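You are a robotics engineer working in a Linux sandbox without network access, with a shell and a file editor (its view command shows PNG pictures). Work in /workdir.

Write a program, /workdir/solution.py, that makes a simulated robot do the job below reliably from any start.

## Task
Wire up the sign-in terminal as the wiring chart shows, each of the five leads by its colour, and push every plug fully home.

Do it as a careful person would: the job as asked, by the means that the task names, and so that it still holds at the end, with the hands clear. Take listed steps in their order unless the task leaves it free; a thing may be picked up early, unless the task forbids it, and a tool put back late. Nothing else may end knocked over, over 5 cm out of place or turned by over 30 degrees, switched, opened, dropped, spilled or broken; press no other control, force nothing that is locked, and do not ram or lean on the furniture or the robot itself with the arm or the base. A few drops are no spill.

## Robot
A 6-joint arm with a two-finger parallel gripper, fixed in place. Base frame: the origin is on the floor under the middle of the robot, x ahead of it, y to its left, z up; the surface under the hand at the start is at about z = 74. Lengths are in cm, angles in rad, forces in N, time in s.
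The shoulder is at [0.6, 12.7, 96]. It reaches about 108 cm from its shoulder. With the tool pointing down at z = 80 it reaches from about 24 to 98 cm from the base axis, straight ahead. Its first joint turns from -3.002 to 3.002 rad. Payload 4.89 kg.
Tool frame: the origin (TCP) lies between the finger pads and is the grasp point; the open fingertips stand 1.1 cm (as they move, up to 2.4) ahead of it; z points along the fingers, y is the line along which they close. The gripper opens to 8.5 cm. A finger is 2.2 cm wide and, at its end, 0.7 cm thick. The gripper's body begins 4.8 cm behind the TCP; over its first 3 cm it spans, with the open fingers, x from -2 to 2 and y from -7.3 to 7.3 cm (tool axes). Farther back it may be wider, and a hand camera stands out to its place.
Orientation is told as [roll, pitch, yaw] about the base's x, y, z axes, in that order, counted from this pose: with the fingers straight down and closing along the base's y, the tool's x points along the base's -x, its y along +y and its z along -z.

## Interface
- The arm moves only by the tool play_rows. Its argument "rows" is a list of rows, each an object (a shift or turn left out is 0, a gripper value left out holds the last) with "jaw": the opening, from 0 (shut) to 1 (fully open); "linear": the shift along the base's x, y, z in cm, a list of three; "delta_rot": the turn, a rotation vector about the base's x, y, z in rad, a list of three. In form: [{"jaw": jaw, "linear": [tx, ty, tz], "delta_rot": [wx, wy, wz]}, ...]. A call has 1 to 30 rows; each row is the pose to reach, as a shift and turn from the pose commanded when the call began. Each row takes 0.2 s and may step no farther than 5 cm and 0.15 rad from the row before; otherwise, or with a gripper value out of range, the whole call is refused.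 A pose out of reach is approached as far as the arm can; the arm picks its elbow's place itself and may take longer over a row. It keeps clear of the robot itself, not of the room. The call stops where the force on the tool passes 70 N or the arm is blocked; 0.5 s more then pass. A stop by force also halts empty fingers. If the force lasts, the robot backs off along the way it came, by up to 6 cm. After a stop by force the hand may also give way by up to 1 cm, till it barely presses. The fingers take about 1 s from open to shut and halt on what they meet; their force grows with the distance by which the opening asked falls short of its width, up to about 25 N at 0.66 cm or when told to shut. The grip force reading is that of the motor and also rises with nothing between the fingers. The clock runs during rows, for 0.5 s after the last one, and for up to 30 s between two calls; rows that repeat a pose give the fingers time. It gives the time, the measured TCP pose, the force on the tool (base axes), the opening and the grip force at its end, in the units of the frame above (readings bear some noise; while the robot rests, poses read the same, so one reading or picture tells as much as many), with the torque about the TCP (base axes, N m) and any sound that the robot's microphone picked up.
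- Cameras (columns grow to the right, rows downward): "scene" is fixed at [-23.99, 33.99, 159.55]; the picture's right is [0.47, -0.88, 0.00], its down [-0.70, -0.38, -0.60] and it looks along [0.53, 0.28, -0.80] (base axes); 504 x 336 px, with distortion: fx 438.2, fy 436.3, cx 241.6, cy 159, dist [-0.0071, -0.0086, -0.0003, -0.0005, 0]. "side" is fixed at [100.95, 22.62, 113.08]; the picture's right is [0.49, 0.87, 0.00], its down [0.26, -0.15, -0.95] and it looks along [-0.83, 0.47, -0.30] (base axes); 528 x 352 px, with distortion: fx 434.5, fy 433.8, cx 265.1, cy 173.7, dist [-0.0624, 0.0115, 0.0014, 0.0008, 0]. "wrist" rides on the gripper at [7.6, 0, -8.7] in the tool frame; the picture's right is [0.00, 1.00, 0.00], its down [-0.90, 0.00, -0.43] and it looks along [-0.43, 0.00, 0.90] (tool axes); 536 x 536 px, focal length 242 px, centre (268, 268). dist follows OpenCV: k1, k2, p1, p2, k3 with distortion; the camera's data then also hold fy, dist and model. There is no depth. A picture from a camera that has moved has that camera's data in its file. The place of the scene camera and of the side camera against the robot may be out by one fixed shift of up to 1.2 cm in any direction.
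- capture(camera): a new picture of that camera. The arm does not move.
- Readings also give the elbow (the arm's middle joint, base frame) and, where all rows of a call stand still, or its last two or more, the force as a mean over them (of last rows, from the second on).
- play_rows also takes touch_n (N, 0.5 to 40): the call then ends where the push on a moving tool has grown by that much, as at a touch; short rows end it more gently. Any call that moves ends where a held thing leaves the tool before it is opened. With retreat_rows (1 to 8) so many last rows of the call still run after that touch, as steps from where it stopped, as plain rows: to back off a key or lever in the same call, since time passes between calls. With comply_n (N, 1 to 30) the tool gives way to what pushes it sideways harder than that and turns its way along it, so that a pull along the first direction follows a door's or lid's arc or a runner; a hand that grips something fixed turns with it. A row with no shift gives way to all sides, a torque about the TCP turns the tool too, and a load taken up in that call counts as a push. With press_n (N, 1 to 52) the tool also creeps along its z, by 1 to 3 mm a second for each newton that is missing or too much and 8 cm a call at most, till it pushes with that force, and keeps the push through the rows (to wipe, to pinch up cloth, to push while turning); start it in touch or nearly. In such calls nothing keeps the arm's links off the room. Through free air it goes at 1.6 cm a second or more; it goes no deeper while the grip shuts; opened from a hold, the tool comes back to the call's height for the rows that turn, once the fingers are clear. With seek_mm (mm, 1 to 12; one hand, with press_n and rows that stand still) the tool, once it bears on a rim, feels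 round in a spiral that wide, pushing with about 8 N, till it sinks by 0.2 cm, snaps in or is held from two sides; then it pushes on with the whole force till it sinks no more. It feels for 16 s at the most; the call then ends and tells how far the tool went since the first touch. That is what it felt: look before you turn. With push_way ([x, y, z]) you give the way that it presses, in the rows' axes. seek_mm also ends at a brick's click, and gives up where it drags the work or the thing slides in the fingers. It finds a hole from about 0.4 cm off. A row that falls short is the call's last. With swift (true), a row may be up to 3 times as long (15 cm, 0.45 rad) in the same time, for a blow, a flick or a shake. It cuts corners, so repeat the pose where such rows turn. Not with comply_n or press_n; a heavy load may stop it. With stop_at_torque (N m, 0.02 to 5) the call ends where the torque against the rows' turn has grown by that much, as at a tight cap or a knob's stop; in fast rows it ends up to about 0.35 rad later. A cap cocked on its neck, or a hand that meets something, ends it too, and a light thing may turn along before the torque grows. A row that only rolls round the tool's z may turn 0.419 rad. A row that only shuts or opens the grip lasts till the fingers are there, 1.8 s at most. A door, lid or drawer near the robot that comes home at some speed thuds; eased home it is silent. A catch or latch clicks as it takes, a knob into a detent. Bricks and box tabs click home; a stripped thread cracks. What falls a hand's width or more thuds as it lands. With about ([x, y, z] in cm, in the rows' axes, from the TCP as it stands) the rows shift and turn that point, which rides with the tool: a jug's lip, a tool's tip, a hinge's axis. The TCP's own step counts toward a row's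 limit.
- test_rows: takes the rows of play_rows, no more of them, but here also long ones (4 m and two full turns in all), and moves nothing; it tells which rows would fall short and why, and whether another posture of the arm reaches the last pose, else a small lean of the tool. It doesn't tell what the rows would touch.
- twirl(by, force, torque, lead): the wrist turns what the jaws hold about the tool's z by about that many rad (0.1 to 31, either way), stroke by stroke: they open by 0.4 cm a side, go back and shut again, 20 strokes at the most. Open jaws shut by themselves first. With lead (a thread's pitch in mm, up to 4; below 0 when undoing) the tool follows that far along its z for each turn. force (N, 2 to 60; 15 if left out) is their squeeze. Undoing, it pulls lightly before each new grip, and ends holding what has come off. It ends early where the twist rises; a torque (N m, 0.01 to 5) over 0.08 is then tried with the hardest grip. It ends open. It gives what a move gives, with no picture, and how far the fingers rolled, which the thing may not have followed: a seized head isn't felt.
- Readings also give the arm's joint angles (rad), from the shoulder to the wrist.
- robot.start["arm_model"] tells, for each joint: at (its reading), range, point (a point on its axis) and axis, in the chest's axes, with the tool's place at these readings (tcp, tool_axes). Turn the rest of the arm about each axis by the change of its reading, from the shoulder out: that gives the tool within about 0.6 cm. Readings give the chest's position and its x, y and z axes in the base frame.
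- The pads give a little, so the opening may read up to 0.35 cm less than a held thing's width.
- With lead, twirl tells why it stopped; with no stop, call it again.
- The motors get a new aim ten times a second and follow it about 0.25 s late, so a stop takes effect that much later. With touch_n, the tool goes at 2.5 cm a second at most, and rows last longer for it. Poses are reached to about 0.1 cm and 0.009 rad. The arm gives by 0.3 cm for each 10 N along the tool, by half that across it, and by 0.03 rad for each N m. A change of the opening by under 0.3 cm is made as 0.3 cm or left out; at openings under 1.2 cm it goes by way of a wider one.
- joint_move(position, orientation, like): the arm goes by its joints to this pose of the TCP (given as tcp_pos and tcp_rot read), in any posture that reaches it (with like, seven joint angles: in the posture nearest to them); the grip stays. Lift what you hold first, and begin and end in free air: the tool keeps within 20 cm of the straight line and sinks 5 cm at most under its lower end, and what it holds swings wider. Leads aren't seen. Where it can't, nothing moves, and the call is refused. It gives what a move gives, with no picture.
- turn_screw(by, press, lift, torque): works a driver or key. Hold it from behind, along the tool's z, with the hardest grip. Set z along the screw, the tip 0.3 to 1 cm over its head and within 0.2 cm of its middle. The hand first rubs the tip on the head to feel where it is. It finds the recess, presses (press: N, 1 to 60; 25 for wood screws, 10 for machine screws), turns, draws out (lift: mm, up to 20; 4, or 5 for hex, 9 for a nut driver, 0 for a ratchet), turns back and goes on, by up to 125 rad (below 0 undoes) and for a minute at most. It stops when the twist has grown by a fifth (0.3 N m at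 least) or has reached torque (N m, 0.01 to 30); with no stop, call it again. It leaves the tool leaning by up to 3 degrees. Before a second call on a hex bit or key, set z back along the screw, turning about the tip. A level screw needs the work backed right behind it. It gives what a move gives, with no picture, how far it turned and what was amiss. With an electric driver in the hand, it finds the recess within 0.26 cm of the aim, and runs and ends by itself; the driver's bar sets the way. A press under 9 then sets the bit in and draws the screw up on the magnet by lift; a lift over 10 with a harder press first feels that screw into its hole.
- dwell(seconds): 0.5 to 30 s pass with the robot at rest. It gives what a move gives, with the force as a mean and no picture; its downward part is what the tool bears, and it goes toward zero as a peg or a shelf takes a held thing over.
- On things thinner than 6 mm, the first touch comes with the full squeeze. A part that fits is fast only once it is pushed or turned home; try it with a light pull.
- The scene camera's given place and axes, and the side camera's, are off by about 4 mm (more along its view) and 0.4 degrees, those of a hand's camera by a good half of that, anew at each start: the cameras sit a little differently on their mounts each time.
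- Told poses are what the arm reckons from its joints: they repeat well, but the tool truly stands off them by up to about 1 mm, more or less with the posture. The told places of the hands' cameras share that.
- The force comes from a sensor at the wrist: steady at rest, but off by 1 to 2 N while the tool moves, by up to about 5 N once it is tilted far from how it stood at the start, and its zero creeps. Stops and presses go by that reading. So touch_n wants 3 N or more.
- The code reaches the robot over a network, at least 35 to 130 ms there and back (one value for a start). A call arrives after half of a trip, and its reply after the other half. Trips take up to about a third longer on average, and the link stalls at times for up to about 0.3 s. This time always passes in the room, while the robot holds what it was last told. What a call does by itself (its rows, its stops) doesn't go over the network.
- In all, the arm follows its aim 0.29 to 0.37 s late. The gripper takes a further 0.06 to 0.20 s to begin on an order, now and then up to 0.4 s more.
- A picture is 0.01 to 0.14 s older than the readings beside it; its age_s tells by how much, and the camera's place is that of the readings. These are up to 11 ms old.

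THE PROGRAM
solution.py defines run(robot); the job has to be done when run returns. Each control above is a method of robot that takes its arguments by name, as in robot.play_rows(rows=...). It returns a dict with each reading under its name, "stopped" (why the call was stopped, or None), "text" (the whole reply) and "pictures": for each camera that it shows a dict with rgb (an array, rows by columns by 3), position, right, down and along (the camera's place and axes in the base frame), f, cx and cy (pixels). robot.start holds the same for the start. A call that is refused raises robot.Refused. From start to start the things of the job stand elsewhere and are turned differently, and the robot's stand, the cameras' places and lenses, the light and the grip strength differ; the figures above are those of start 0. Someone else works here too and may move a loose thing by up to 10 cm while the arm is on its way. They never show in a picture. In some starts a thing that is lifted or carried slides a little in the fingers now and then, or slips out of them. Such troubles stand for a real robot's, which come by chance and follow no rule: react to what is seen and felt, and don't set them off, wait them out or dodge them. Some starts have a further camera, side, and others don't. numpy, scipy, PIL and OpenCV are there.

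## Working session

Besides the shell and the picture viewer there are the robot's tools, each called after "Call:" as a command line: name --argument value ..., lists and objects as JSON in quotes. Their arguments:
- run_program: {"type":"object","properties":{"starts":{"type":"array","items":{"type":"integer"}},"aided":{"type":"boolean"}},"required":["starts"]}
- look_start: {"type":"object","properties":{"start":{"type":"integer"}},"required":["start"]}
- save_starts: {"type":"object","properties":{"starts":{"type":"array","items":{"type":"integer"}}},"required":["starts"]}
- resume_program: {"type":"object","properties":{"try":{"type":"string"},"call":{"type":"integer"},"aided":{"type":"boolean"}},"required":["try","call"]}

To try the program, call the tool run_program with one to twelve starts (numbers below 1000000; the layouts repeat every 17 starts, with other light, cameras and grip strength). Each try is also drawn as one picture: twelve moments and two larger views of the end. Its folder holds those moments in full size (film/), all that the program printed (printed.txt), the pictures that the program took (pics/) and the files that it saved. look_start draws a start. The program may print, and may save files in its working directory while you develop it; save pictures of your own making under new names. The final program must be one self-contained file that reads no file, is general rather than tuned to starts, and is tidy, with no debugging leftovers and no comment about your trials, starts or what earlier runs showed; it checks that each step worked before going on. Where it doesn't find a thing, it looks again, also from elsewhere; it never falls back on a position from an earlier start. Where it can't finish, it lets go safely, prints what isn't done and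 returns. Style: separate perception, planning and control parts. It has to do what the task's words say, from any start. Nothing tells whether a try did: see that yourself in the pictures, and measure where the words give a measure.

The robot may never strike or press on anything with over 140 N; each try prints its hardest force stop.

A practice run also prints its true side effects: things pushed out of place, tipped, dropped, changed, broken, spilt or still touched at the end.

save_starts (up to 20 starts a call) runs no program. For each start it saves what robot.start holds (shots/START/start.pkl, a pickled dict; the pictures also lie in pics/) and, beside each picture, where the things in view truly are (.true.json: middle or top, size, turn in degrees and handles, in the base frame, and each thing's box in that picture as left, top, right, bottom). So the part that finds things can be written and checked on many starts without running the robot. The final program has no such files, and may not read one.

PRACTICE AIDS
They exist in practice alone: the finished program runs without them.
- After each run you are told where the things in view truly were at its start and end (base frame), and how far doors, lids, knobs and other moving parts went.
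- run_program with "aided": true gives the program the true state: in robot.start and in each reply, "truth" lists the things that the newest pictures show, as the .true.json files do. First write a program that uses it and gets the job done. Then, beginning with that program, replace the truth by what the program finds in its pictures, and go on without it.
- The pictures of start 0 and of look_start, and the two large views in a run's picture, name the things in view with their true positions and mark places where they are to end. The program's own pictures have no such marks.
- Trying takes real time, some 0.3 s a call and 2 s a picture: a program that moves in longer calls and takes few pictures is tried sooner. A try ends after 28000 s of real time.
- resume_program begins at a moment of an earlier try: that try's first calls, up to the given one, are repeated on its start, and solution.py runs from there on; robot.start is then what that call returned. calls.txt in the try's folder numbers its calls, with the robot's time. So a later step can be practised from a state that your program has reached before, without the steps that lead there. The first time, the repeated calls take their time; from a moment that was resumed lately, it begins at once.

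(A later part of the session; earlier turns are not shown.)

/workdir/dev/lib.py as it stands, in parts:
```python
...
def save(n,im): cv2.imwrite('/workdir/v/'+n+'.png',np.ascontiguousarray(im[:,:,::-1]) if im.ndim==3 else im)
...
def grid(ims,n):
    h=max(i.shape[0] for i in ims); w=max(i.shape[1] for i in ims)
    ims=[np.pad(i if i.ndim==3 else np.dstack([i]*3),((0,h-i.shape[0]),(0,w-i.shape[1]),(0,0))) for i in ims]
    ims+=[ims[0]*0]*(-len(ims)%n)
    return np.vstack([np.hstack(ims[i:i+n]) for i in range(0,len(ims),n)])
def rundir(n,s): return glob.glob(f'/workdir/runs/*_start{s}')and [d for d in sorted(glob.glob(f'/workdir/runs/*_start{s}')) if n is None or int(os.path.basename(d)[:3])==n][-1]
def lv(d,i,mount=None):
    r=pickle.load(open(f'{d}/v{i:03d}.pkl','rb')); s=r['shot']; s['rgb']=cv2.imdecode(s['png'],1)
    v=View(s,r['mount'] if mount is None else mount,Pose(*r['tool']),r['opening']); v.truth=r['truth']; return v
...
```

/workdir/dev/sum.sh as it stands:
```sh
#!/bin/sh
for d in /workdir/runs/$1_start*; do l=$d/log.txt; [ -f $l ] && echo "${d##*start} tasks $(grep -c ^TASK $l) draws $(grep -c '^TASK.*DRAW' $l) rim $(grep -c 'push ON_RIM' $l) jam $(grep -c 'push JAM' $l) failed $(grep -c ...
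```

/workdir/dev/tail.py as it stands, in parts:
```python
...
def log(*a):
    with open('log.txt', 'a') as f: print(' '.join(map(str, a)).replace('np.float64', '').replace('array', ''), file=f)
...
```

```bash
cd /workdir && cp -r src src_041 && dev/sum.sh 041; grep inspect runs/041_start168/log.txt; grep -v -E 'push|held|pick|last|grasp True|insert True|inspect' runs/041_start160/log.txt | sed 's/  */ /g' | cut -c1-150 | tail -150
```

```text
158 tasks 15 draws 4 rim 0 jam 0 failed 0 heard 0 reseat 0 carries 0 putback 0 stop 0 END t938 v133 cpu98 []
159 tasks 17 draws 6 rim 0 jam 0 failed 0 heard 0 reseat 0 carries 0 putback 0 stop 0 END t1136 v143 cpu125 []
160 tasks 26 draws 7 rim 25 jam 11 failed 0 heard 5 reseat 5 carries 6 putback 9 stop 0 END t2586 v235 cpu164 []
161 tasks 15 draws 5 rim 0 jam 0 failed 0 heard 0 reseat 0 carries 0 putback 1 stop 0 END t991 v130 cpu103 []
163 tasks 15 draws 5 rim 0 jam 5 failed 0 heard 0 reseat 0 carries 0 putback 0 stop 0 END t1139 v131 cpu101 []
165 tasks 13 draws 3 rim 0 jam 0 failed 0 heard 1 reseat 1 carries 0 putback 0 stop 0 END t954 v133 cpu99 []
166 tasks 20 draws 6 rim 17 jam 0 failed 1 heard 1 reseat 1 carries 3 putback 5 stop 0 END t1525 v185 cpu121 []
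167 tasks 29 draws 9 rim 57 jam 14 failed 2 heard 1 reseat 1 carries 3 putback 3 stop 0 END t3082 v246 cpu208 []
168 tasks 19 draws 7 rim 18 jam 0 failed 0 heard 0 reseat 0 carries 0 putback 0 stop 0 END t1377 v163 cpu123 []
169 tasks 16 draws 6 rim 0 jam 1 failed 0 heard 0 reseat 0 carries 0 putback 0 stop 0 END t1051 v139 cpu118 []
170 tasks 16 draws 5 rim 0 jam 0 failed 0 heard 2 reseat 2 carries 1 putback 1 stop 0 END t1178 v154 cpu117 []
171 tasks 15 draws 5 rim 0 jam 0 failed 0 heard 0 reseat 0 carries 0 putback 0 stop 0 END t984 v130 cpu106 []
  inspect blue False [0.01 0.03 0.01] s0.99 h-0.2 
  inspect red False [ 0.   -0.11 -0.01] s1.00 h0.2 
  inspect blue False [ 0.01 -0.04  0.09] s0.97 h0.3 
  inspect red False [ 0.01 -0.04  0.12] s0.84 h-0.7 
  inspect green False [-0.05 -0.04  0.12] s1.00 h0.4 
  inspect green True [-0.08 -0.    0.13] s0.70 h0.8 
  inspect yellow False [ 0.03 -0.08  0.15] s0.92 h-2.7 
  inspect black False [-0.    0.   -0.02] s1.00 h-0.2 
  inspect black True [-0.03 -0.   -0.  ] s1.00 h-0.3 
  inspect green False [ 0.05 -0.06  0.  ] s1.00 h-0.1 
  inspect green True [ 0.05 -0.05  0.04] s0.96 h0.5 
  inspect yellow False [0.09 0.01 0.01] s0.99 h0.3 
  inspect black False [ 0.01 -0.02 -0.  ] s0.89 h0.2 
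  inspect black True [-0.   -0.07 -0.03] s0.76 h0.9 
mount [(-0.0387), (0.0812), (-0.1307), (0.0017), (-0.0011), (-0.0012)]
wiring blue red green yellow black True
station (([40.88, 71.93, 74.02]), (90.07), [(-31.37, 0, 7.5), (-19.38, 0, 6.0), (-9.48, 0, 6.0), (-4.68, 0, 6.0), (0.12, 2, 6.0), (4.93, 1, 6.0), (9.7
TASK t72 v17 DOOR CHIME DRAW green [13.1 -3.8 0.6] h-0 r0 roll3 s1.00 seen 10 of 10 setbacks 0
 drawplan 28 end [13.1 -3.8 0.6] (([ 8.9, -4.1, 2.6]), (0.0), ([ -2.4, -15.4, 2.6]), (0.78))
 drawplan 14 end [13.1 -3.8 0.6] (([ 5.8, -4. , 2.6]), (-0.17), ([ -5.5, -15.3, 2.6]), (0.52))
TASK t120 v22 POWER PACK connect black [ 8.8 -8.9 0.7] h19 r-1 roll3 s1.00 seen 10 of 10 setbacks 0
 close black [ 8.7 -8.9 0.6] h19 r1 roll6 s1.00 cov/beside [0, 0]
 first choice POWER DRAW in the way ['green']
TASK t201 v30 DOOR CHIME connect green [ 4.8 -8.4 0.7] h21 r1 roll-1 s1.00 seen 9 of 9 setbacks 1
 close green [ 4.8 -8.4 0.6] h22 r-0 roll1 s0.95 cov/beside [0, 0]
 CARRIES other lead
 put_back None
 drawplan 26 end [ 4.8 -8.4 0.6] (([ -9.4, -10.5, 2.5]), (0.0), ([-20. , -13.3, 2.5]), (0.06))
 drawplan 20 end [ 4.8 -8.4 0.6] (([ -5.6, -10.9, 2.5]), (0.17), ([-16.2, -13.8, 2.5]), (0.19))
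TASK t279 v40 POWER DRAW black [ -4.1 -10.2 0.6] h-170 r-1 roll-2 s0.98 seen 9 of 9 setbacks 0
 drawplan 22 end [ -4.1 -10.2 0.6] (([ 0.9, -9.4, 2.5]), (3.14), ([ 7. , -12.9, 2.5]), (2.66))
 drawplan 27 end [ -4.1 -10.2 0.6] (([ 2.6, -9.4, 2.5]), (3.14), ([ 9.4, -11.2, 2.5]), (2.91))
TASK t322 v45 POWER connect black [ -1.7 -11.3 0.6] h-154 r0 roll-3 s1.00 seen 9 of 9 setbacks 1
 close black [ -1.8 -11.3 0.6] h27 r-0 roll4 s0.96 cov/beside [0, 0]
 move short t361 v51 [50.55 68.07 79.25] 1.58 at [50.81 67.76 79.31] 1.57 stopped in row 6: the force on the tool changed by as much as was asked; the
 insert False
 insert False
 lay_down roll -0.01802907344203053 [ 9.6 -11.1 2.9] 1.58
TASK t542 v54 POWER connect black [ 5.6 -10.9 0.7] h-101 r1 roll-1 s0.79 seen 9 of 9 setbacks 2
 close black [ 5.6 -11. 0.9] h-100 r3 roll-0 s0.80 cov/beside [0, 0]
TASK t586 v60 POWER MOVE None seen 9 of 9 setbacks 3
 t607 heard: pop
 reseat True POWER PACK False POWER True
 first choice POWER PACK DRAW in the way ['red']
TASK t671 v65 CARD READER connect red [-13.8 -20.7 0.6] h-178 r-1 roll4 s1.00 seen 9 of 9 setbacks 0
 close red [-13.9 -20.7 0.6] h-178 r0 roll1 s1.00 cov/beside [0, 1]
TASK t914 v73 POWER PACK connect black [22. -7.5 0.6] h109 r-1 roll-3 s1.00 seen 8 of 8 setbacks 0
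 close black [22. -7.5 0.6] h109 r-0 roll1 s1.00 cov/beside [0, 0]
TASK t982 v81 READER DRAW red [ 18.7 -10.4 0.6] h19 r-0 roll1 s0.94 seen 7 of 7 setbacks 0
 drawplan 2 end [ 18.7 -10.4 0.6] (([ 1.4, -13.6, 2.5]), (-0.17), ([-14. , -9.4, 2.5]), (-0.4))
 drawplan 3 end [ 18.7 -10.4 0.6] (([ 1.6, -13.6, 2.5]), (0.0), ([-13.8, -9.4, 2.5]), (-0.23))
 put_back None
TASK t1020 v86 READER DRAW red [ 18.7 -10.5 0.7] h21 r2 roll1 s0.97 seen 7 of 7 setbacks 1
 drawplan 2 end [ 18.7 -10.5 0.7] (([ 1.1, -13.6, 2.5]), (-0.17), ([ -9.5, -16.4, 2.5]), (-0.14))
 drawplan 5 end [ 18.7 -10.5 0.7] (([ 5.3, -13.7, 2.5]), (0.0), ([-13.8, -24.7, 2.5]), (0.21))
TASK t1066 v91 READER DRAW red [ -1.3 -19.1 0.7] h33 r1 roll4 s0.94 seen 7 of 7 setbacks 2
 drawplan 9 end [ -1.3 -19.1 0.7] (([-21.7, -22.4, 2.6]), (-0.87), ([-33. , -11.1, 2.6]), (-1.3))
 drawplan 8 end [ -1.3 -19.1 0.7] (([-21.5, -22.6, 2.6]), (-0.87), ([-35.3, -14.6, 2.6]), (-1.19))
 first choice READER DRAW in the way ['blue']
TASK t1115 v96 PRINTER connect blue [ -5.8 -22.4 0.7] h-1 r-0 roll5 s0.99 seen 7 of 7 setbacks 0
 close blue [ -5.9 -22.4 0.6] h-1 r1 roll-0 s1.00 cov/beside [0, 1]
TASK t1352 v104 BADGE PRINTER connect blue [-43.2 -19.2 0.6] h175 r-0 roll4 s1.00 seen 6 of 6 setbacks 0
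 close blue [-43.2 -19.3 0.7] h175 r-0 roll0 s1.00 cov/beside [0, 0]
 first choice READER DRAW in the way ['yellow']
TASK t1422 v112 NETWORK BOX connect yellow [ 19.7 -17.7 0.6] h16 r-1 roll-5 s0.98 seen 5 of 5 setbacks 0
 close yellow [ 19.7 -17.8 0.5] h15 r1 roll10 s0.99 cov/beside [0, 0]
 insert False
TASK t1631 v121 NET DRAW yellow [-12.4 -14.7 0.7] h-179 r-1 roll3 s0.96 seen 4 of 4 setbacks 0
 drawplan 24 end [-12.4 -14.7 0.7] (([ -3.8, -13.9, 2.5]), (3.32), ([ 6.8, -16.8, 2.5]), (3.06))
 drawplan 24 end [-12.4 -14.7 0.7] (([ -3.5, -14.1, 2.5]), (3.32), ([ 7.1, -16.9, 2.5]), (3.08))
TASK t1672 v126 NET DRAW yellow [ -2. -14.4 0.8] h147 r-5 roll-3 s1.00 seen 4 of 4 setbacks 1
 drawplan 25 end [ -2. -14.4 0.8] (([ 8.3, -20.8, 2.5]), (2.79), ([ 18.9, -18. , 2.5]), (3.25))
 drawplan 31 end [ -2. -14.4 0.8] (([ 5.2, -19.5, 2.5]), (2.62), ([ 14.7, -25. , 2.5]), (2.68))
TASK t1712 v131 READER connect red [ 0.2 -17.3 0.6] h-9 r-2 roll-0 s1.00 seen 4 of 4 setbacks 3
 close red [ 0.2 -17.3 0.6] h-10 r1 roll1 s1.00 cov/beside [0, 0]
TASK t1778 v139 NET connect yellow [ 6.8 -21. 0.6] h145 r1 roll-6 s1.00 seen 3 of 3 setbacks 2
 close yellow [ 6.8 -21. 0.6] h145 r-0 roll-1 s0.99 cov/beside [0, 0]
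TASK t1849 v147 DOOR CHIME connect green [ -5.7 -11.1 0.6] h17 r0 roll-1 s1.00 seen 2 of 2 setbacks 2
 close green [ -5.7 -11.2 0.6] h17 r0 roll1 s0.97 cov/beside [0, 0]
 CARRIES other lead
 put_back None
 drawplan 22 end [ -5.7 -11.2 0.6] (([-15. , -13. , 2.5]), (0.17), ([-15. , -29. , 2.5]), (1.22))
 drawplan 11 end [ -5.7 -11.2 0.6] (([-15.8, -13.6, 2.5]), (0.17), ([-11.7, -29.1, 2.5]), (1.3))
 move short t1907 v155 [29.21 42.82 77.99] 1.3 at [26.25 54.22 78.05] 0.49 stopped in row 6: the force on the tool changed by as much as was asked; th
 put_back None
TASK t1922 v157 DOOR CHIME connect green [ -5.7 -11.2 0.6] h17 r1 roll-2 s1.00 seen 2 of 2 setbacks 3
 close green [ -5.7 -11.2 0.6] h18 r-1 roll1 s0.98 cov/beside [0, 0]
 CARRIES other lead
 put_back None
 drawplan 22 end [ -5.7 -11.2 0.6] (([-26. , -16.5, 2.5]), (0.17), ([-21.9, -31.9, 2.5]), (0.84))
 drawplan 19 end [ -5.7 -11.2 0.6] (([-17.4, -14.9, 2.5]), (0.35), ([-13.3, -30.4, 2.5]), (1.33))
 move short t1979 v165 [27.63 41.52 77.99] 1.33 at [24.58 53.39 77.99] 0.6 stopped in row 5: the force on the tool changed by as much as was asked; th
 put_back None
TASK t1995 v167 DOOR CHIME connect green [ -5.7 -11. 0.6] h22 r0 roll-2 s1.00 seen 2 of 2 setbacks 4
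 close green [ -5.7 -11. 0.6] h23 r0 roll-1 s0.97 cov/beside [0, 0]
 CARRIES other lead
 put_back None
 drawplan 24 end [ -5.7 -11. 0.6] (([-25.3, -17.5, 2.5]), (0.17), ([-17.3, -31.4, 2.5]), (0.91))
 drawplan 23 end [ -5.7 -11. 0.6] (([-23.8, -17.7, 2.5]), (0.17), ([-15.8, -31.5, 2.5]), (0.95))
TASK t2071 v177 DOOR CHIME connect green [ -7.1 -14.2 0.6] h73 r-1 roll2 s1.00 seen 2 of 2 setbacks 5
 close green [ -7.1 -14.2 0.6] h73 r0 roll-0 s1.00 cov/beside [0, 0]
 CARRIES other lead
 put_back None
 drawplan 27 end [ -7.1 -14.2 0.6] (([ -8.6, -19.5, 2.5]), (1.22), ([-10.5, -26.2, 2.5]), (1.24))
 drawplan 20 end [ -7.1 -14.2 0.6] (([ -8.6, -20.1, 2.5]), (1.22), ([-10.4, -26.8, 2.5]), (1.21))
TASK t2138 v187 DOOR CHIME connect green [ -8.2 -21.2 0.6] h79 r-1 roll4 s0.99 seen 2 of 2 setbacks 6
 close green [ -8.2 -21.2 0.6] h79 r0 roll-1 s1.00 cov/beside [0, 0]
 CARRIES other lead
 put_back None
 drawplan 19 end [ -8.2 -21.2 0.6] (([ -9.4, -26.8, 2.5]), (1.22), ([-20. , -23.9, 2.5]), (0.02))
 drawplan 22 end [ -8.2 -21.2 0.6] (([ -8.8, -25.2, 2.5]), (1.4), ([ 2.2, -25.2, 2.5]), (2.6))
TASK t2208 v197 DOOR CHIME connect green [ -0. -21.4 0.6] h124 r-0 roll-5 s1.00 seen 2 of 2 setbacks 7
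 close green [ -0.1 -21.4 0.6] h124 r-1 roll-3 s1.00 cov/beside [0, 0]
TASK t2282 v205 CHIME connect green [-14.9 -26.2 0.6] h-159 r-0 roll-7 s1.00 seen 1 of 1 setbacks 0
 close green [-14.9 -26.2 0.6] h-159 r-1 roll-0 s1.00 cov/beside [0, 0]
 t2388 heard: pop
 reseat True BADGE PRINTER True BADGE PRINTER True
 t2436 heard: pop
 reseat True CARD READER True CARD READER True
 t2483 heard: pop
 reseat True PRINTER True PRINTER True
 t2529 heard: pop
 reseat True READER True READER True
END t2586 v235 cpu164 []
```

```bash
cd /workdir && for s in 160 166 167 168; do echo == $s; grep -E '^station|^mount' runs/041_start$s/log.txt | cut -c1-330; grep -E 'TASK.*(connect|MOVE)|push|held|insert|CARRIES' runs/041_start$s/log.txt | sed 's/  */ /g; s/^ push \([A-Z_]*\) \(\[[^]]*\]\) \(r[-0-9]*\).*/\1\2\3/; s/^TASK t[0-9]* /\n/; s/ seen.*//; s/ held t[0-9]* v[0-9]*/ H/' | tr '\n' ' ' | sed 's/  v/\nv/g' | grep -E 'ON_RIM|JAM|CARR|FAILED' | cut -c1-900; done
```

```text
== 160
mount [(-0.0387), (0.0812), (-0.1307), (0.0017), (-0.0011), (-0.0012)]
station (([40.88, 71.93, 74.02]), (90.07), [(-31.37, 0, 7.5), (-19.38, 0, 6.0), (-9.48, 0, 6.0), (-4.68, 0, 6.0), (0.12, 2, 6.0), (4.93, 1, 6.0), (9.73, 3, 6.0), (18.43, 2, 6.2), (26.91, 1, 6.0), (35.43, 3, 6.0)])
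v30 DOOR CHIME connect green [ 4.8 -8.4 0.7] h21 r1 roll-1 s1.00  CARRIES other lead
v45 POWER connect black [ -1.7 -11.3 0.6] h-154 r0 roll-3 s1.00  H x-0.39 z2.45 lean18.4 s0.91 fit0.91 rise 0 y-0.04 roll1 w 1.39  H x-0.32 z2.45 lean18.3 s0.86 fit0.86 rise 0 y-0.04 roll1 w 1.39  insert False  H x-0.33 z2.44 lean18.0 s0.95 fit0.95 rise -0 y-0.05 roll1 w 1.39 ON_RIM[ 0.21 -0.04]r-1 ON_RIM[ 0.14 -0.19]r-0 ON_RIM[0.03 0.11]r-1 ON_RIM[ 0.23 -0.06]r-0 ON_RIM[-0.18 -0.19]r-1 ON_RIM[ 0.04 -0.01]r-1 ON_RIM[-0.03 0.07]r-0 ON_RIM[ 0.11 -0.31]r-0 ON_RIM[-0.04 0.19]r-1  insert False
v65 CARD READER connect red [-13.8 -20.7 0.6] h-178 r-1 roll4 s1.00  H x-0.33 z2.50 lean3.9 s0.74 fit0.74 rise 9 y0.05 roll-1 w 1.71  H x-0.32 z2.52 lean3.1 s0.72 fit0.72 rise 1 y0.01 roll-1 w 1.71 ON_RIM[ 0.03 -0.07]r-0 ON_RIM[-0.03 -0.29]r-1 ON_RIM[0.01 0.3 ]r-0 ON_RIM[ 0.32 -0.19]r-1 ON_RIM[-0.26 -0.2 ]r-0 ON_RIM[0.25 0.16]r-1 ON_RIM[-0.25 0.07]r-1 ON_RIM[ 0.01 -0.62]r-1 JAMMED[-0.02 0.53]r-1 JAMMED[-0.03 0.49]r3 JAMMED[-0.05 0.61]r-4 HOME[-0.04 0.42]r7  insert True
v96 PRINTER connect blue [ -5.8 -22.4 0.7] h-1 r-0 roll5 s0.99  H x-0.35 z2.54 lean4.6 s0.81 fit0.81 rise 10 y-0.05 roll2 w 1.68  H x-0.29 z2.54 lean2.7 s0.75 fit0.75 rise 2 y-0.06 roll1 w 1.71 ON_RIM[ 0.08 -0.04]r-1 ON_RIM[ 0.02 -0.26]r-0 ON_RIM[-0.06 0.24]r-1 ON_RIM[ 0.24 -0.15]r-0 ON_RIM[-0.21 -0.14]r-1 ON_RIM[0.2 0.07]r-1 ON_RIM[-0.27 0.07]r-0 ON_RIM[ 0.05 -0.61]r-0 JAMMED[0.04 0.56]r-1 JAMMED[0.05 0.48]r3 JAMMED[0.01 0.6 ]r-5 HOME[0. 0.41]r7  insert True
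v112 NETWORK BOX connect yellow [ 19.7 -17.7 0.6] h16 r-1 roll-5 s0.98  H x-0.39 z2.58 lean20.0 s1.00 fit1.00 rise -0 y-0.02 roll0 w 1.39  H x-0.33 z2.58 lean20.1 s1.00 fit1.00 rise -0 y-0.05 roll-2 w 1.39 JAMMED[ 0.02 -0.03]r-1 JAMMED[ 0.03 -0.08]r3 JAMMED[0.04 0.03]r-4 JAMMED[ 0.04 -0.12]r6 JAMMED[0.03 0.09]r-7  insert False  H x-0.34 z2.60 lean20.5 s0.95 fit0.95 rise -0 y-0.10 roll-2 w 1.39 HOME[ 0.06 -0.05]r-1  insert True
v147 DOOR CHIME connect green [ -5.7 -11.1 0.6] h17 r0 roll-1 s1.00  CARRIES other lead
v157 DOOR CHIME connect green [ -5.7 -11.2 0.6] h17 r1 roll-2 s1.00  CARRIES other lead
v167 DOOR CHIME connect green [ -5.7 -11. 0.6] h22 r0 roll-2 s1.00  CARRIES other lead
v177 DOOR CHIME connect green [ -7.1 -14.2 0.6] h73 r-1 roll2 s1.00  CARRIES other lead
v187 DOOR CHIME connect green [ -8.2 -21.2 0.6] h79 r-1 roll4 s0.99  CARRIES other lead
== 166
mount [(-0.0425), (-0.0777), (0.1932), (0.0023), (-0.0), (-0.0011)]
station (([35.88, 66.92, 73.98]), (90.01), [(-31.42, 0, 7.5), (-19.41, 0, 6.0), (-9.52, 0, 6.0), (-4.72, 0, 6.0), (0.07, 2, 6.0), (4.87, 1, 6.0), (9.68, 3, 6.0), (18.38, 2, 6.2), (26.87, 1, 6.0), (35.39, 3, 6.0)])
v30 DOOR CHIME connect green [15.1 -7. 0.7] h35 r-1 roll3 s1.00  CARRIES other lead
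v40 PRINTER connect blue [ 5. -15.5 0.8] h6 r2 roll-12 s0.64  H x-0.33 z2.44 lean5.9 s0.72 fit0.72 rise 6 y0.01 roll1 w 1.68  H x-0.34 z2.42 lean4.4 s0.75 fit0.75 rise 1 y0.09 roll0 w 1.73 ON_RIM[ 0.01 -0.03]r-1 ON_RIM[-0. -0.33]r-1 ON_RIM[0. 0.24]r-1 ON_RIM[ 0.28 -0.18]r-1 ON_RIM[-0.26 -0.22]r-1 ON_RIM[0.22 0.06]r-1 ON_RIM[-0.2 0.17]r-0 ON_RIM[-0.01 -0.67]r-1 ON_RIM[-0.02 0.55]r-0  insert False  H x-0.31 z2.44 lean4.3 s0.70 fit0.70 rise -0 y0.10 roll-0 w 1.68 ON_RIM[-0. -0.]r-1 ON_RIM[ 0.06 -0.33]r-1 ON_RIM[-0.03 0.28]r-1 ON_RIM[ 0.25 -0.13]r-0 ON_RIM[-0.17 -0.11]r-1 ON_RIM[0.23 0.06]r-0 ON_RIM[-0.16 0.08]r-1 ON_RIM[-0.02 -0.62]r-1 FAILED[-0.01 0.57]r-0  insert False
v104 DOOR CHIME connect green [ -6.5 -20.1 0.7] h66 r-0 roll4 s1.00  CARRIES other lead
v140 DOOR CHIME connect green [ 8. -21.2 0.7] h66 r-1 roll0 s0.94  CARRIES other lead
== 167
mount [(-0.2761), (0.1048), (0.1094), (0.0025), (0.0016), (-0.0034)]
station (([45.87, 66.83, 74.02]), (89.91), [(-31.2, 0, 7.5), (-19.21, 0, 6.0), (-9.31, 0, 6.0), (-4.51, 0, 6.0), (0.3, 2, 6.0), (5.09, 1, 6.0), (9.89, 3, 6.0), (18.59, 2, 6.2), (27.08, 1, 6.0), (35.58, 3, 6.0)])
 v29 DOOR CHIME connect green [16. -6.5 0.7] h26 r-1 roll2 s1.00  CARRIES other lead
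v51 PRINTER connect blue [ 6.4 -11.9 0.6] h14 r-0 roll3 s0.98  H x-0.09 z2.46 lean2.1 s0.75 fit0.75 rise 13 y-0.02 roll-2 w 1.68  H x0.01 z2.46 lean-3.6 s0.93 fit0.93 rise 6 y-0.04 roll2 w 1.68 JAMMED[0.02 0.01]r0 JAMMED[ 0. -0.08]r3 JAMMED[ 0.06 -0.06]r6  insert False  H x0.43 z2.64 lean-4.2 s0.95 fit0.95 rise 1 y-0.01 roll2 w 1.68  insert False
v75 CHIME connect green [-21.7 -23.3 0.7] h44 r0 roll7 s1.00  CARRIES other lead
v119 NETWORK BOX connect yellow [ 33.4 -21.5 0.6] h-6 r1 roll-9 s1.00  H x-0.34 z2.22 lean6.0 s0.78 fit0.78 rise 15 y-0.07 roll-1 w 1.4  H x-0.19 z2.10 lean1.0 s0.78 fit0.78 rise 5 y-0.05 roll0 w 1.4 ON_RIM[ 0.09 -0.12]r2 ON_RIM[ 0.13 -0.35]r3 ON_RIM[0.08 0.25]r3 ON_RIM[ 0.31 -0.24]r3 ON_RIM[-0.15 -0.23]r3 ON_RIM[ 0.31 -0. ]r3 ON_RIM[-0.18 0.04]r3 ON_RIM[ 0.12 -0.66]r3 ON_RIM[0.01 0.55]r3  insert False  H x-0.16 z1.98 lean-4.8 s0.96 fit0.96 rise 6 y-0.13 roll7 w 1.4  insert False
v128 NETWORK BOX connect yellow [ 34.4 -21.3 0.6] h18 r1 roll8 s1.00  H x-0.44 z2.38 lean10.4 s0.74 fit0.74 rise 13 y-0.04 roll2 w 1.4  H x-0.36 z2.35 lean9.1 s0.71 fit0.71 rise 2 y-0.06 roll-1 w 1.4 ON_RIM[ 0.13 -0.02]r-1 ON_RIM[ 0.04 -0.35]r-1 ON_RIM[0.11 0.36]r-0 ON_RIM[ 0.29 -0.21]r-1 ON_RIM[-0.2 -0.17]r-0 ON_RIM[0.25 0.15]r-1 ON_RIM[-0.15 0.09]r-0 ON_RIM[ 0.08 -0.53]r-1 ON_RIM[0.03 0.59]r-0  insert False  H x-0.34 z2.38 lean9.1 s0.96 fit0.96 rise -0 y-0.10 roll2 w 1.4 ON_RIM[0.12 0.02]r-1 ON_RIM[ 0.12 -0.33]r-1 ON_RIM[0.1 0.28]r-1 ON_RIM[ 0.35 -0.22]r-1 ON_RIM[-0.16 -0.24]r-1 ON_RIM[0.32 0.07]r-1 ON_RIM[-0.15 0.09]r-0 ON_RIM[ 0.15 -0.57]r-1 FAILED[0.1 0.7]r-1  insert False
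v137 CHIME connect green [-28.6 -24.3 0.7] h30 r-0 roll-6 s1.00  CARRIES other lead
v178 CARD READER connect red [ 11.3 -29.9 0.6] h-178 r-0 roll-7 s1.00  H x-0.33 z2.40 lean4.8 s0.72 fit0.72 rise 8 y0.03 roll-0 w 1.68  H x-0.32 z2.39 lean2.7 s0.74 fit0.74 rise 2 y-0.02 roll-1 w 1.73 ON_RIM[ 0.06 -0. ]r-1 ON_RIM[-0.03 -0.38]r-0 ON_RIM[-0.03 0.17]r-0 ON_RIM[ 0.26 -0.17]r-0 ON_RIM[-0.24 -0.12]r-0 ON_RIM[0.22 0.08]r-1 ON_RIM[-0.21 0.1 ]r-1 ON_RIM[-0. -0.59]r-0 FAILED[-0.08 0.53]r-1  insert False  H x-0.10 z2.47 lean9.7 s0.64 fit0.64 rise -7 y-0.02 roll-2 w 1.68 JAMMED[ 0.04 -0.02]r-1 JAMMED[-0. -0.13]r3 JAMMED[-0.01 -0.03]r-4 JAMMED[-0. -0.01]r6 JAMMED[0.05 0.06]r-8  insert False
v200 READER connect red [ 2.5 -24.1 0.8] h19 r-1 roll1 s0.99  H x-0.37 z2.25 lean5.4 s0.75 fit0.75 rise 3 y-0.04 roll0 w 1.68  H x-0.34 z2.23 lean4.2 s0.83 fit0.83 rise 2 y-0.09 roll2 w 1.73 ON_RIM[-0.04 -0.03]r-1 ON_RIM[-0.04 -0.37]r-0 ON_RIM[-0.04 0.26]r-0 ON_RIM[ 0.25 -0.18]r-0 ON_RIM[-0.22 -0.14]r-0 ON_RIM[0.19 0.11]r-0 ON_RIM[-0.28 0.11]r-1 ON_RIM[ 0.04 -0.57]r-1 JAMMED[0.04 0.6 ]r-1 HOME[0.03 0.48]r3  insert True
v213 NET connect yellow [ 3.8 -25.5 0.7] h178 r-1 roll-12 s1.00  H x-0.30 z2.18 lean4.9 s0.91 fit0.91 rise 14 y-0.00 roll2 w 1.4  H x-0.29 z2.17 lean1.7 s1.00 fit1.00 rise 4 y-0.10 roll8 w 1.4 ON_RIM[-0. -0.08]r-1 ON_RIM[ 0.02 -0.39]r-0 ON_RIM[-0. 0.31]r-1 ON_RIM[ 0.34 -0.2 ]r-0 ON_RIM[-0.19 -0.24]r-1 ON_RIM[0.27 0.12]r-1 ON_RIM[-0.23 0.08]r-1 ON_RIM[ 0.02 -0.63]r-1 ON_RIM[-0.01 0.52]r-1  insert False  H x-0.27 z2.21 lean-0.1 s0.75 fit0.75 rise 2 y-0.11 roll8 w 1.4 ON_RIM[ 0.09 -0.15]r-1 ON_RIM[ 0.02 -0.43]r-1 ON_RIM[0.06 0.14]r-1 ON_RIM[ 0.25 -0.23]r-1 ON_RIM[-0.22 -0.29]r-1 ON_RIM[0.35 0.07]r-1 JAMMED[-0.16 0.2 ]r-1 JAMMED[-0.2 0.26]r2 JAMMED[-0.24 0.02]r-4 JAMMED[-0.22 0.35]r6 JAMMED[-0.26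 0.1 ]r-7  insert False
== 168
mount [(-0.0769), (-0.0742), (0.6322), (-0.0004), (-0.0029), (-0.0038)]
station (([40.69, 66.89, 73.99]), (89.96), [(-31.2, 0, 7.5), (-19.2, 0, 6.0), (-9.29, 0, 6.0), (-4.48, 0, 6.0), (0.31, 2, 6.0), (5.11, 1, 6.0), (9.91, 3, 6.0), (18.6, 2, 6.2), (27.1, 1, 6.0), (35.61, 3, 6.0)])
v138 NET connect yellow [ -8.1 -22.2 0.5] h-166 r-1 roll-2 s0.93  H x-0.33 z2.33 lean10.2 s0.91 fit0.91 rise 13 y0.02 roll2 w 1.39  H x-0.30 z2.33 lean8.2 s0.79 fit0.79 rise 2 y0.03 roll-0 w 1.39 ON_RIM[ 0.01 -0.03]r-1 ON_RIM[ 0.05 -0.32]r-1 ON_RIM[0.04 0.28]r-1 ON_RIM[ 0.31 -0.25]r-0 ON_RIM[-0.25 -0.25]r-1 ON_RIM[0.24 0.11]r-1 ON_RIM[-0.26 0.12]r-1 ON_RIM[ 0.01 -0.6 ]r-0 ON_RIM[-0.02 0.52]r-1  insert False  H x-0.29 z2.35 lean8.3 s0.80 fit0.80 rise -0 y0.06 roll-2 w 1.39 ON_RIM[ 0.07 -0.01]r-1 ON_RIM[ 0.09 -0.42]r-1 ON_RIM[0.01 0.27]r-1 ON_RIM[ 0.24 -0.26]r-1 ON_RIM[-0.21 -0.28]r-1 ON_RIM[0.27 0.07]r-1 ON_RIM[-0.2 0.13]r-1 ON_RIM[ 0.05 -0.65]r-1 ON_RIM[0.08 0.49]r-1  insert False
```

```bash
cd /workdir/dev && cat t36.py; grep -E -A8 'TASK t[0-9]+ v(65|96|147|157|187) ' ../runs/041_start160/log.txt | cut -c1-140 | grep -v push; cat > t44.py <<'EOF'
from lib import *
ims=[]
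for a in sys.argv[2:]:
    s,v=map(int,a.split(':')); d=rundir(int(sys.argv[1]),s); V=lv(d,v)
    im=cv2.resize(V.rgb[200:400,168:368],None,fx=2,fy=2,interpolation=cv2.INTER_CUBIC); cv2.putText(im,a,(5,18),0,.6,(255,0,255),2); ims.append(im)
save('o',grid(ims,4))
EOF
python t44.py 41 160:34 160:151 160:161 160:191 160:69 160:70 160:100 160:101 166:44 166:45 168:142 168:143
```

```text
from lib import *
d=rundir(int(sys.argv[1]),int(sys.argv[2]))
save('o',grid([cv2.resize(lv(d,int(i)).rgb[0:450,43:493],(380,380),interpolation=cv2.INTER_AREA) for i in sys.argv[3:]],3))
TASK t671 v65 CARD READER connect red [-13.8 -20.7   0.6] h-178 r-1 roll4 s1.00 seen 9 of 9 setbacks 0
  close red [-13.9 -20.7   0.6] h-178 r0 roll1 s1.00  cov/beside [0, 1]
  last [ 0.01 -0.04 -0.  ] s1.00
  grasp True lean0.23 roll0.00 open2.9 dz0.00 w 1.71 36.8
  pick x-0.34 z2.64 lean12.7 s1.00
  held t695 v70 x-0.33 z2.50 lean3.9 s0.74 fit0.74  rise 9 y0.05 roll-1 w 1.71
  held t701 v71 x-0.32 z2.52 lean3.1 s0.72 fit0.72  rise 1 y0.01 roll-1 w 1.71
--
TASK t1115 v96 PRINTER connect blue [ -5.8 -22.4   0.7] h-1 r-0 roll5 s0.99 seen 7 of 7 setbacks 0
  close blue [ -5.9 -22.4   0.6] h-1 r1 roll-0 s1.00  cov/beside [0, 1]
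  last [-0.05 -0.   -0.01] s1.00
  grasp True lean0.24 roll0.00 open2.9 dz-0.01 w 1.71 40.8
  pick x-0.34 z2.67 lean12.4 s1.00
  held t1138 v101 x-0.35 z2.54 lean4.6 s0.81 fit0.81  rise 10 y-0.05 roll2 w 1.68
  held t1144 v102 x-0.29 z2.54 lean2.7 s0.75 fit0.75  rise 2 y-0.06 roll1 w 1.71
--
TASK t1849 v147 DOOR CHIME connect green [ -5.7 -11.1   0.6] h17 r0 roll-1 s1.00 seen 2 of 2 setbacks 2
  close green [ -5.7 -11.2   0.6] h17 r0 roll1 s0.97  cov/beside [0, 0]
  last [-0.07  0.01 -0.01] s1.00
  grasp True lean0.34 roll0.00 open2.6 dz0.02 w 1.39 40.3
  pick x-0.33 z2.47 lean19.0 s0.97
  CARRIES other lead
  put_back None
  drawplan 22 end [ -5.7 -11.2   0.6] (([-15. , -13. ,   2.5]), (0.17), ([-15. , -29. ,   2.5]), (1.22))
  drawplan 11 end [ -5.7 -11.2   0.6] (([-15.8, -13.6,   2.5]), (0.17), ([-11.7, -29.1,   2.5]), (1.3))
--
TASK t1922 v157 DOOR CHIME connect green [ -5.7 -11.2   0.6] h17 r1 roll-2 s1.00 seen 2 of 2 setbacks 3
  close green [ -5.7 -11.2   0.6] h18 r-1 roll1 s0.98  cov/beside [0, 0]
  last [-0.07  0.   -0.01] s1.00
  grasp True lean0.32 roll0.00 open2.6 dz0.02 w 1.39 39.5
  pick x-0.35 z2.48 lean18.9 s0.98
  CARRIES other lead
  put_back None
  drawplan 22 end [ -5.7 -11.2   0.6] (([-26. , -16.5,   2.5]), (0.17), ([-21.9, -31.9,   2.5]), (0.84))
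  drawplan 19 end [ -5.7 -11.2   0.6] (([-17.4, -14.9,   2.5]), (0.35), ([-13.3, -30.4,   2.5]), (1.33))
--
TASK t2138 v187 DOOR CHIME connect green [ -8.2 -21.2   0.6] h79 r-1 roll4 s0.99 seen 2 of 2 setbacks 6
  close green [ -8.2 -21.2   0.6] h79 r0 roll-1 s1.00  cov/beside [0, 0]
  last [-0.03  0.02 -0.01] s1.00
  grasp True lean0.33 roll0.00 open2.6 dz-0.03 w 1.39 39.9
  pick x-0.40 z2.44 lean18.8 s1.00
  CARRIES other lead
  put_back None
  drawplan 19 end [ -8.2 -21.2   0.6] (([ -9.4, -26.8,   2.5]), (1.22), ([-20. , -23.9,   2.5]), (0.02))
  drawplan 22 end [ -8.2 -21.2   0.6] (([ -8.8, -25.2,   2.5]), (1.4), ([  2.2, -25.2,   2.5]), (2.6))
```

View /workdir/v/o.png

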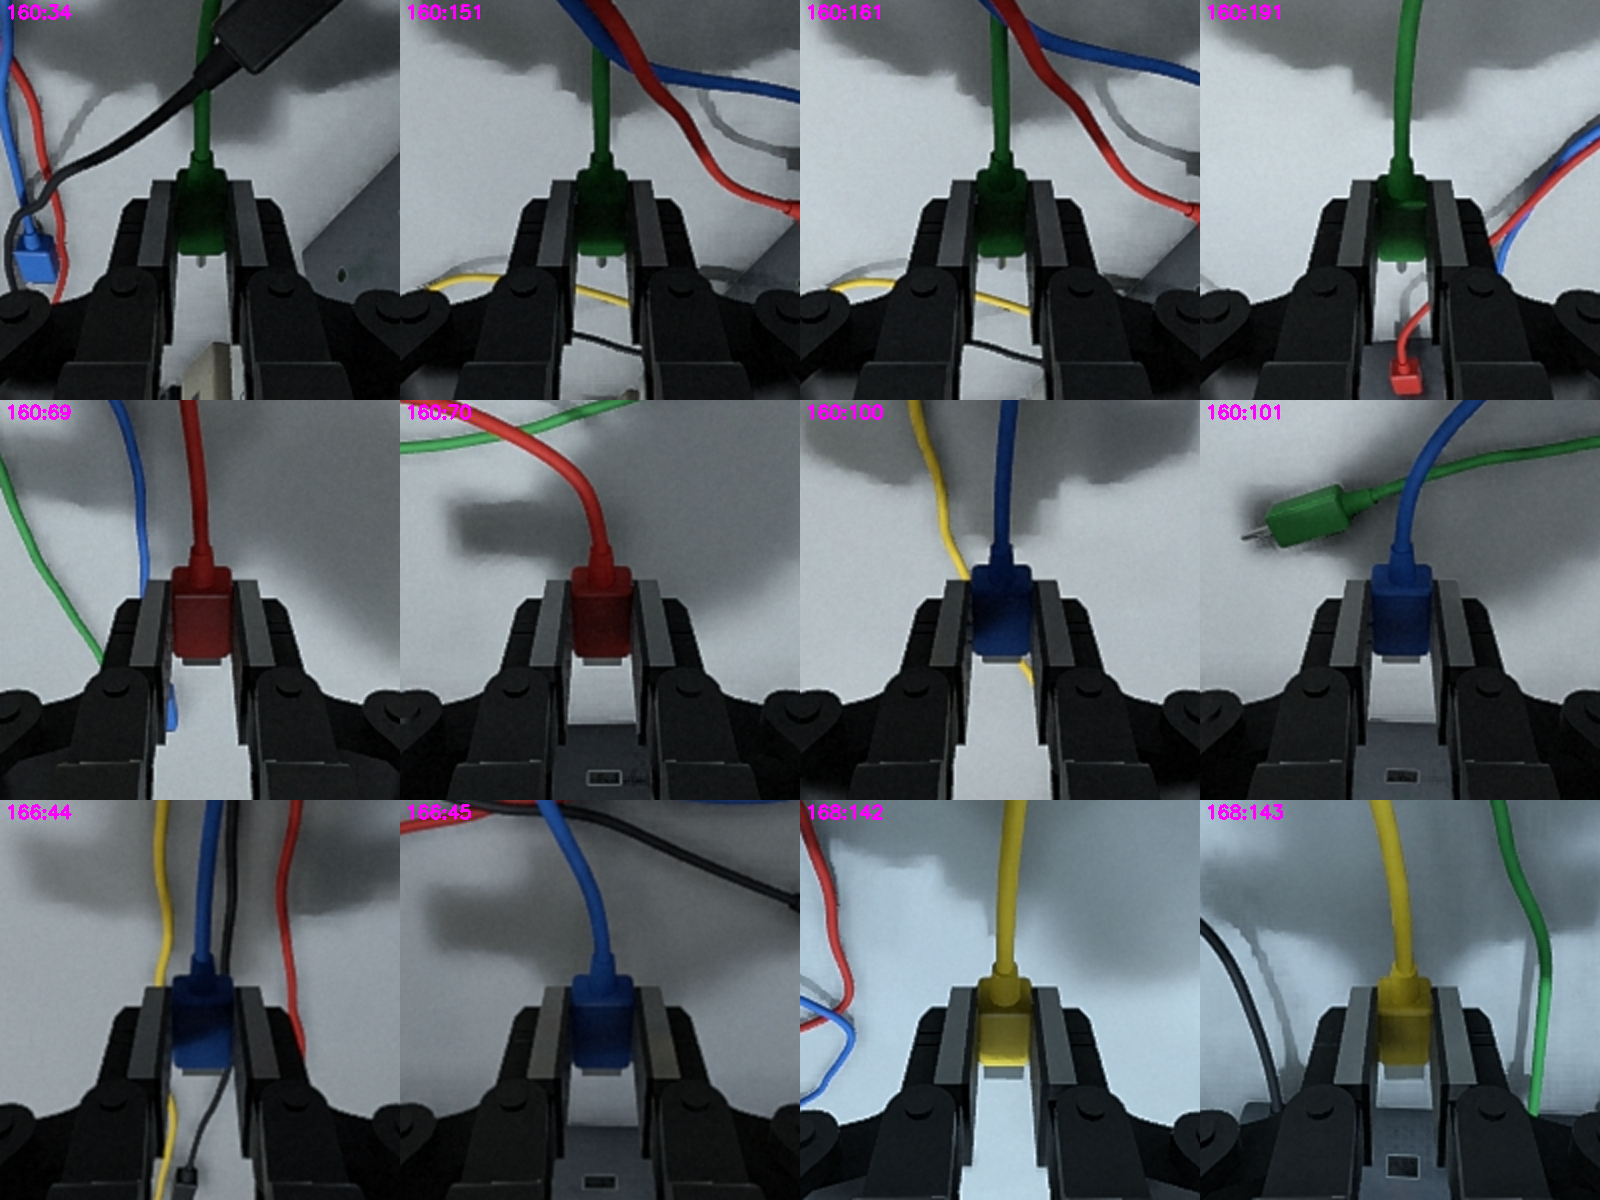

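```bash
cd /workdir/dev && grep -n "def colour_classes" -A22 ../src/p1_model.py ../src/p2_survey.py | cut -c1-150; grep -n "^class Plug" -A75 ../src/p1_model.py | cut -c1-140; grep -n "KINDS" -B12 -A6 ../src/p1_model.py | head -60
cat > t45.py <<'EOF'
from lib import *
import re
def picks(d):
    L=open(d+'/log.txt').read().split('\n'); out=[]; cur=None
    for l in L:
        m=re.match(r'TASK t\d+ v(\d+) (.*) (DRAW|connect|MOVE) (\w+)',l)
        if m: task=m; side=False; cur=None
        if l.startswith('  close'): side='SIDE' in l
        m=re.match(r'  pick x(\S+) z(\S+) lean(\S+) s',l)
        if m and task.group(3)=='connect' and not any(o['task']==task.group(1) for o in out):
            cur=dict(d=d,task=task.group(1),colour=task.group(4),side=side,pick=tuple(map(float,m.groups())),held=[],push=[],carries=False); out.append(cur)
        elif m: cur=None
        m=re.match(r'  held t\d+ v(\d+) x(\S+) z(\S+) lean(\S+) s\S+ fit(\S+)',l)
        if m and cur and not cur['push']: cur['held'].append((int(m.group(1))-1,*map(float,m.groups()[1:])))
        m=re.match(r'  push (\w+) \[(.*?)\] r(\S+)',l)
        if m and cur: cur['push'].append((m.group(1),*map(float,m.group(2).split()),float(m.group(3))))
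        if 'CARRIES' in l and cur: cur['carries']=True
    return out
def all_picks(ns=('032','033','040','041')): return [p for n in ns for d in sorted(glob.glob(f'/workdir/runs/{n}_*')) if os.path.exists(d+'/station.pkl') for p in picks(d)]
if __name__=='__main__':
    A=all_picks()
    for cs in (('red','blue'),('yellow',),('green',),('black',)):
        for lo,hi in ((0,15.5),(15.5,22),(22,50)):
            P=[p for p in A if p['colour'] in cs and lo<p['pick'][2]<=hi and len(p['held'])>1 and p['push'] and not p['side']]
            if not P: continue
            dl=np.array([p['held'][1][3]-p['pick'][2] for p in P])
            print(cs,lo,len(P),'first home',sum(p['push'][0][0]=='HOME' for p in P),'dlean',np.percentile(dl,[0,10,25,50,75,90,100]).round(1),'sup',np.percentile([p['held'][1][4] for p in P],[10,50]))
    print([(os.path.basename(p['d']),p['task'],p['colour']) for p in A if p['carries']])
EOF
python t45.py
```

```text
../src/p2_survey.py:235:def colour_classes(rgb, least_saturation):
../src/p2_survey.py-236-    """For each pixel of a white-balanced image, the class_of its hue; 0 where it is not colourful."""
../src/p2_survey.py-237-    hue, saturation, value = cv2.split(cv2.cvtColor(rgb.astype(np.float32), cv2.COLOR_RGB2HSV))
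../src/p2_survey.py-238-    classes = np.zeros(hue.shape, np.uint8)
../src/p2_survey.py-239-    colourful = (saturation > least_saturation) & (saturation * value > 0.07)
../src/p2_survey.py-240-    for colour, (middle, play) in HUES.items():
../src/p2_survey.py-241-        classes[colourful & (np.abs((hue - middle + 180) % 360 - 180) < play)] = class_of(colour)
../src/p2_survey.py-242-    return classes
../src/p2_survey.py-243-
../src/p2_survey.py-244-
../src/p2_survey.py-245-def colourful_spot(view):
../src/p2_survey.py-246-    """Roughly where a fixed camera sees the leads on the table, or None."""
../src/p2_survey.py-247-    classes = colour_classes(view.rgb / np.median(view.rgb, axis=(0, 1)), 0.4)
../src/p2_survey.py-248-    places = view.at_height(view.pixels, ROUGH_TABLE_HEIGHT)
../src/p2_survey.py-249-    distances = length(places[..., :2])
../src/p2_survey.py-250-    in_reach = (distances > REACH[0]) & (distances < REACH[1])
../src/p2_survey.py-251-    patches = [places[in_reach & (classes == class_of(colour))] for colour in HUES]
../src/p2_survey.py-252-    spots = [np.median(patch, axis=0) for patch in patches if len(patch) > 20]
../src/p2_survey.py-253-    return np.median(spots, axis=0) if spots else None
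../src/p2_survey.py-254-
../src/p2_survey.py-255-
../src/p2_survey.py-256-def find_terminal(view):
../src/p2_survey.py-257-    """A rough Row from the title on the terminal's top, or None. The terminal's front has to face the robot."""
181:class Plug:
182-    """A plug: the middle of its body, axes whose x points to its tip, and how well pictures bear that out."""
183-    colour: str
184-    kind: Kind
185-    centre: np.ndarray
186-    axes: np.ndarray
187-    support: float = 0.0
188-    on_side: bool = False
189-
190-    @property
191-    def heading(self):
192-        return np.arctan2(self.axes[1, 0], self.axes[0, 0])
193-
194-    @property
195-    def rise(self):
196-        return np.arcsin(self.axes[2, 0])
197-
198-    @property
199-    def width(self):
200-        return BODY_HEIGHT if self.on_side else self.kind.width
201-
202-    @property
203-    def height(self):
204-        return self.kind.width if self.on_side else BODY_HEIGHT
205-
206-    @property
207-    def fits_port(self):
208-        return self.kind.is_round or not self.on_side
209-
210-    @property
211-    def half_size(self):
212-        return np.array([BODY_LENGTH, self.width, self.height]) / 2
213-
214-    @property
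215-    def front(self):
216-        return self.place([BODY_LENGTH / 2, 0, 0])
217-
218-    @property
219-    def rear(self):
220-        """Where the cable leaves the boot."""
221-        return self.place([-BODY_LENGTH / 2 - BOOT_LENGTH, 0, 0])
222-
223-    @property
224-    def body(self):
225-        return self.place(cuboid((-1, 1), (-1, 1), (-1, 1)) * self.half_size)
226-
227-    @property
228-    def ends(self):
229-        """The corners of two convex parts that enclose the tip and the boot."""
230-        across, high = np.outer(self.kind.socket, (-0.5, 0.5))[::-1 if self.on_side else 1]
231-        return [self.place(cuboid(BODY_LENGTH / 2 + np.array([0, self.kind.tip]), across, high)),
232-                self.place(cuboid(-BODY_LENGTH / 2 - np.array([0, BOOT_LENGTH]), (-0.3, 0.3), (-0.3, 0.3)))]
233-
234-    def place(self, points):
235-        """Where points are that are given in the plug's own axes."""
236-        return self.centre + np.asarray(points) @ self.axes.T
237-
238-    def turned_over(self):
239-        """The plug as it would lie on the next face of its body."""
240-        return replace(self, on_side=not self.on_side, centre=self.place([0, 0, (self.width - self.height) / 2]))
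241-
242-    def pitched(self, angle):
243-        """The plug with its body lowered by turning it about the middle of its tip."""
244-        pivot = np.array([(BODY_LENGTH + self.kind.tip) / 2, 0, 0])
245-        axes = self.axes @ attitude(0, angle, 0)
246-        return replace(self, centre=self.place(pivot) - axes @ pivot, axes=axes)
247-
248-    def clearance(self, points):
249-        """The least distance of the points from the body, the tip and the boot."""
250-        ends = np.array([BODY_LENGTH + 2 * self.kind.tip, *self.kind.socket]) / 2
251-        return block_clearance([(-self.half_size, self.half_size), (-ends, ends)], (points - self.centre) @ self.axes)
252-
253-    def in_base(self, pose):
254-        """A plug that is given in the tool frame, with the tool at this pose."""
255-        return replace(self, centre=pose.to_base(self.centre), axes=pose.axes @ self.axes)
256-
30-CABLE_LENGTH = 40.0
31-
32-
33-@dataclass(frozen=True)
34-class Kind:
35-    """A kind of connector: the size of its socket, the width of the plug's body and the length of its tip."""
36-    socket: tuple
37-    is_round: bool
38-    width: float
39-    tip: float
40-
41-
42:KINDS = (Kind((1.3, 0.52), False, 1.7, 0.9), Kind((1.25, 0.87), False, 1.4, 1.3),
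43-         Kind((0.42, 0.42), True, 1.4, 1.4), Kind((0.62, 0.62), True, 1.4, 1.0))
44-
45-
46-class JobError(Exception):
47-    """The job cannot go on."""
48-
('red', 'blue') 0 34 first home 27 dlean [-16.1  -9.2  -1.7  -0.    0.8   1.9   2.9] sup [0.75 1.  ]
('red', 'blue') 15.5 153 first home 149 dlean [-7.9 -1.4 -0.6  0.   0.8  1.4  2.6] sup [0.94 1.  ]
('yellow',) 0 15 first home 12 dlean [-2.1 -1.4 -0.8  0.8  1.9  3.6  4.9] sup [0.84 1.  ]
('yellow',) 15.5 81 first home 70 dlean [-18.3  -2.7  -0.4   0.9   1.8   2.4   4.7] sup [0.96 1.  ]
('yellow',) 22 2 first home 2 dlean [1.2 1.3 1.3 1.5 1.6 1.7 1.7] sup [0.95 0.97]
('green',) 0 28 first home 28 dlean [-6.2 -1.4 -0.9 -0.4  0.6  1.   2.4] sup [0.91 1.  ]
('green',) 15.5 64 first home 61 dlean [-5.2 -1.8 -1.  -0.2  0.8  1.5  6.3] sup [0.9 1. ]
('black',) 0 18 first home 18 dlean [-1.9 -1.2 -0.5 -0.1  1.1  1.6  2.3] sup [1. 1.]
('black',) 15.5 56 first home 55 dlean [-3.7 -1.4 -1.  -0.1  0.3  0.8  1.7] sup [0.68 1.  ]
('black',) 22 21 first home 21 dlean [-1.7 -1.2 -0.9  0.3  1.4  1.9  3.2] sup [0.52 0.58]
[('032_start129', '84', 'green'), ('040_start147', '32', 'green'), ('040_start152', '51', 'blue'), ('040_start153', '89', 'green'), ('040_start157', '43', 'green'), ('041_start160', '30', 'green'), ('041_start160', '147', 'green'), ('041_start160', '157', 'green'), ('041_start160', '167', 'green'), ('041_start160', '177', 'green'), ('041_start160', '187', 'green'), ('041_start166', '30', 'green'), ('041_start166', '104', 'green'), ('041_start166', '140', 'green'), ('041_start167', '29', 'green'), ('041_start167', '75', 'green'), ('041_start167', '137', 'green'), ('041_start170', '90', 'green')]
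```

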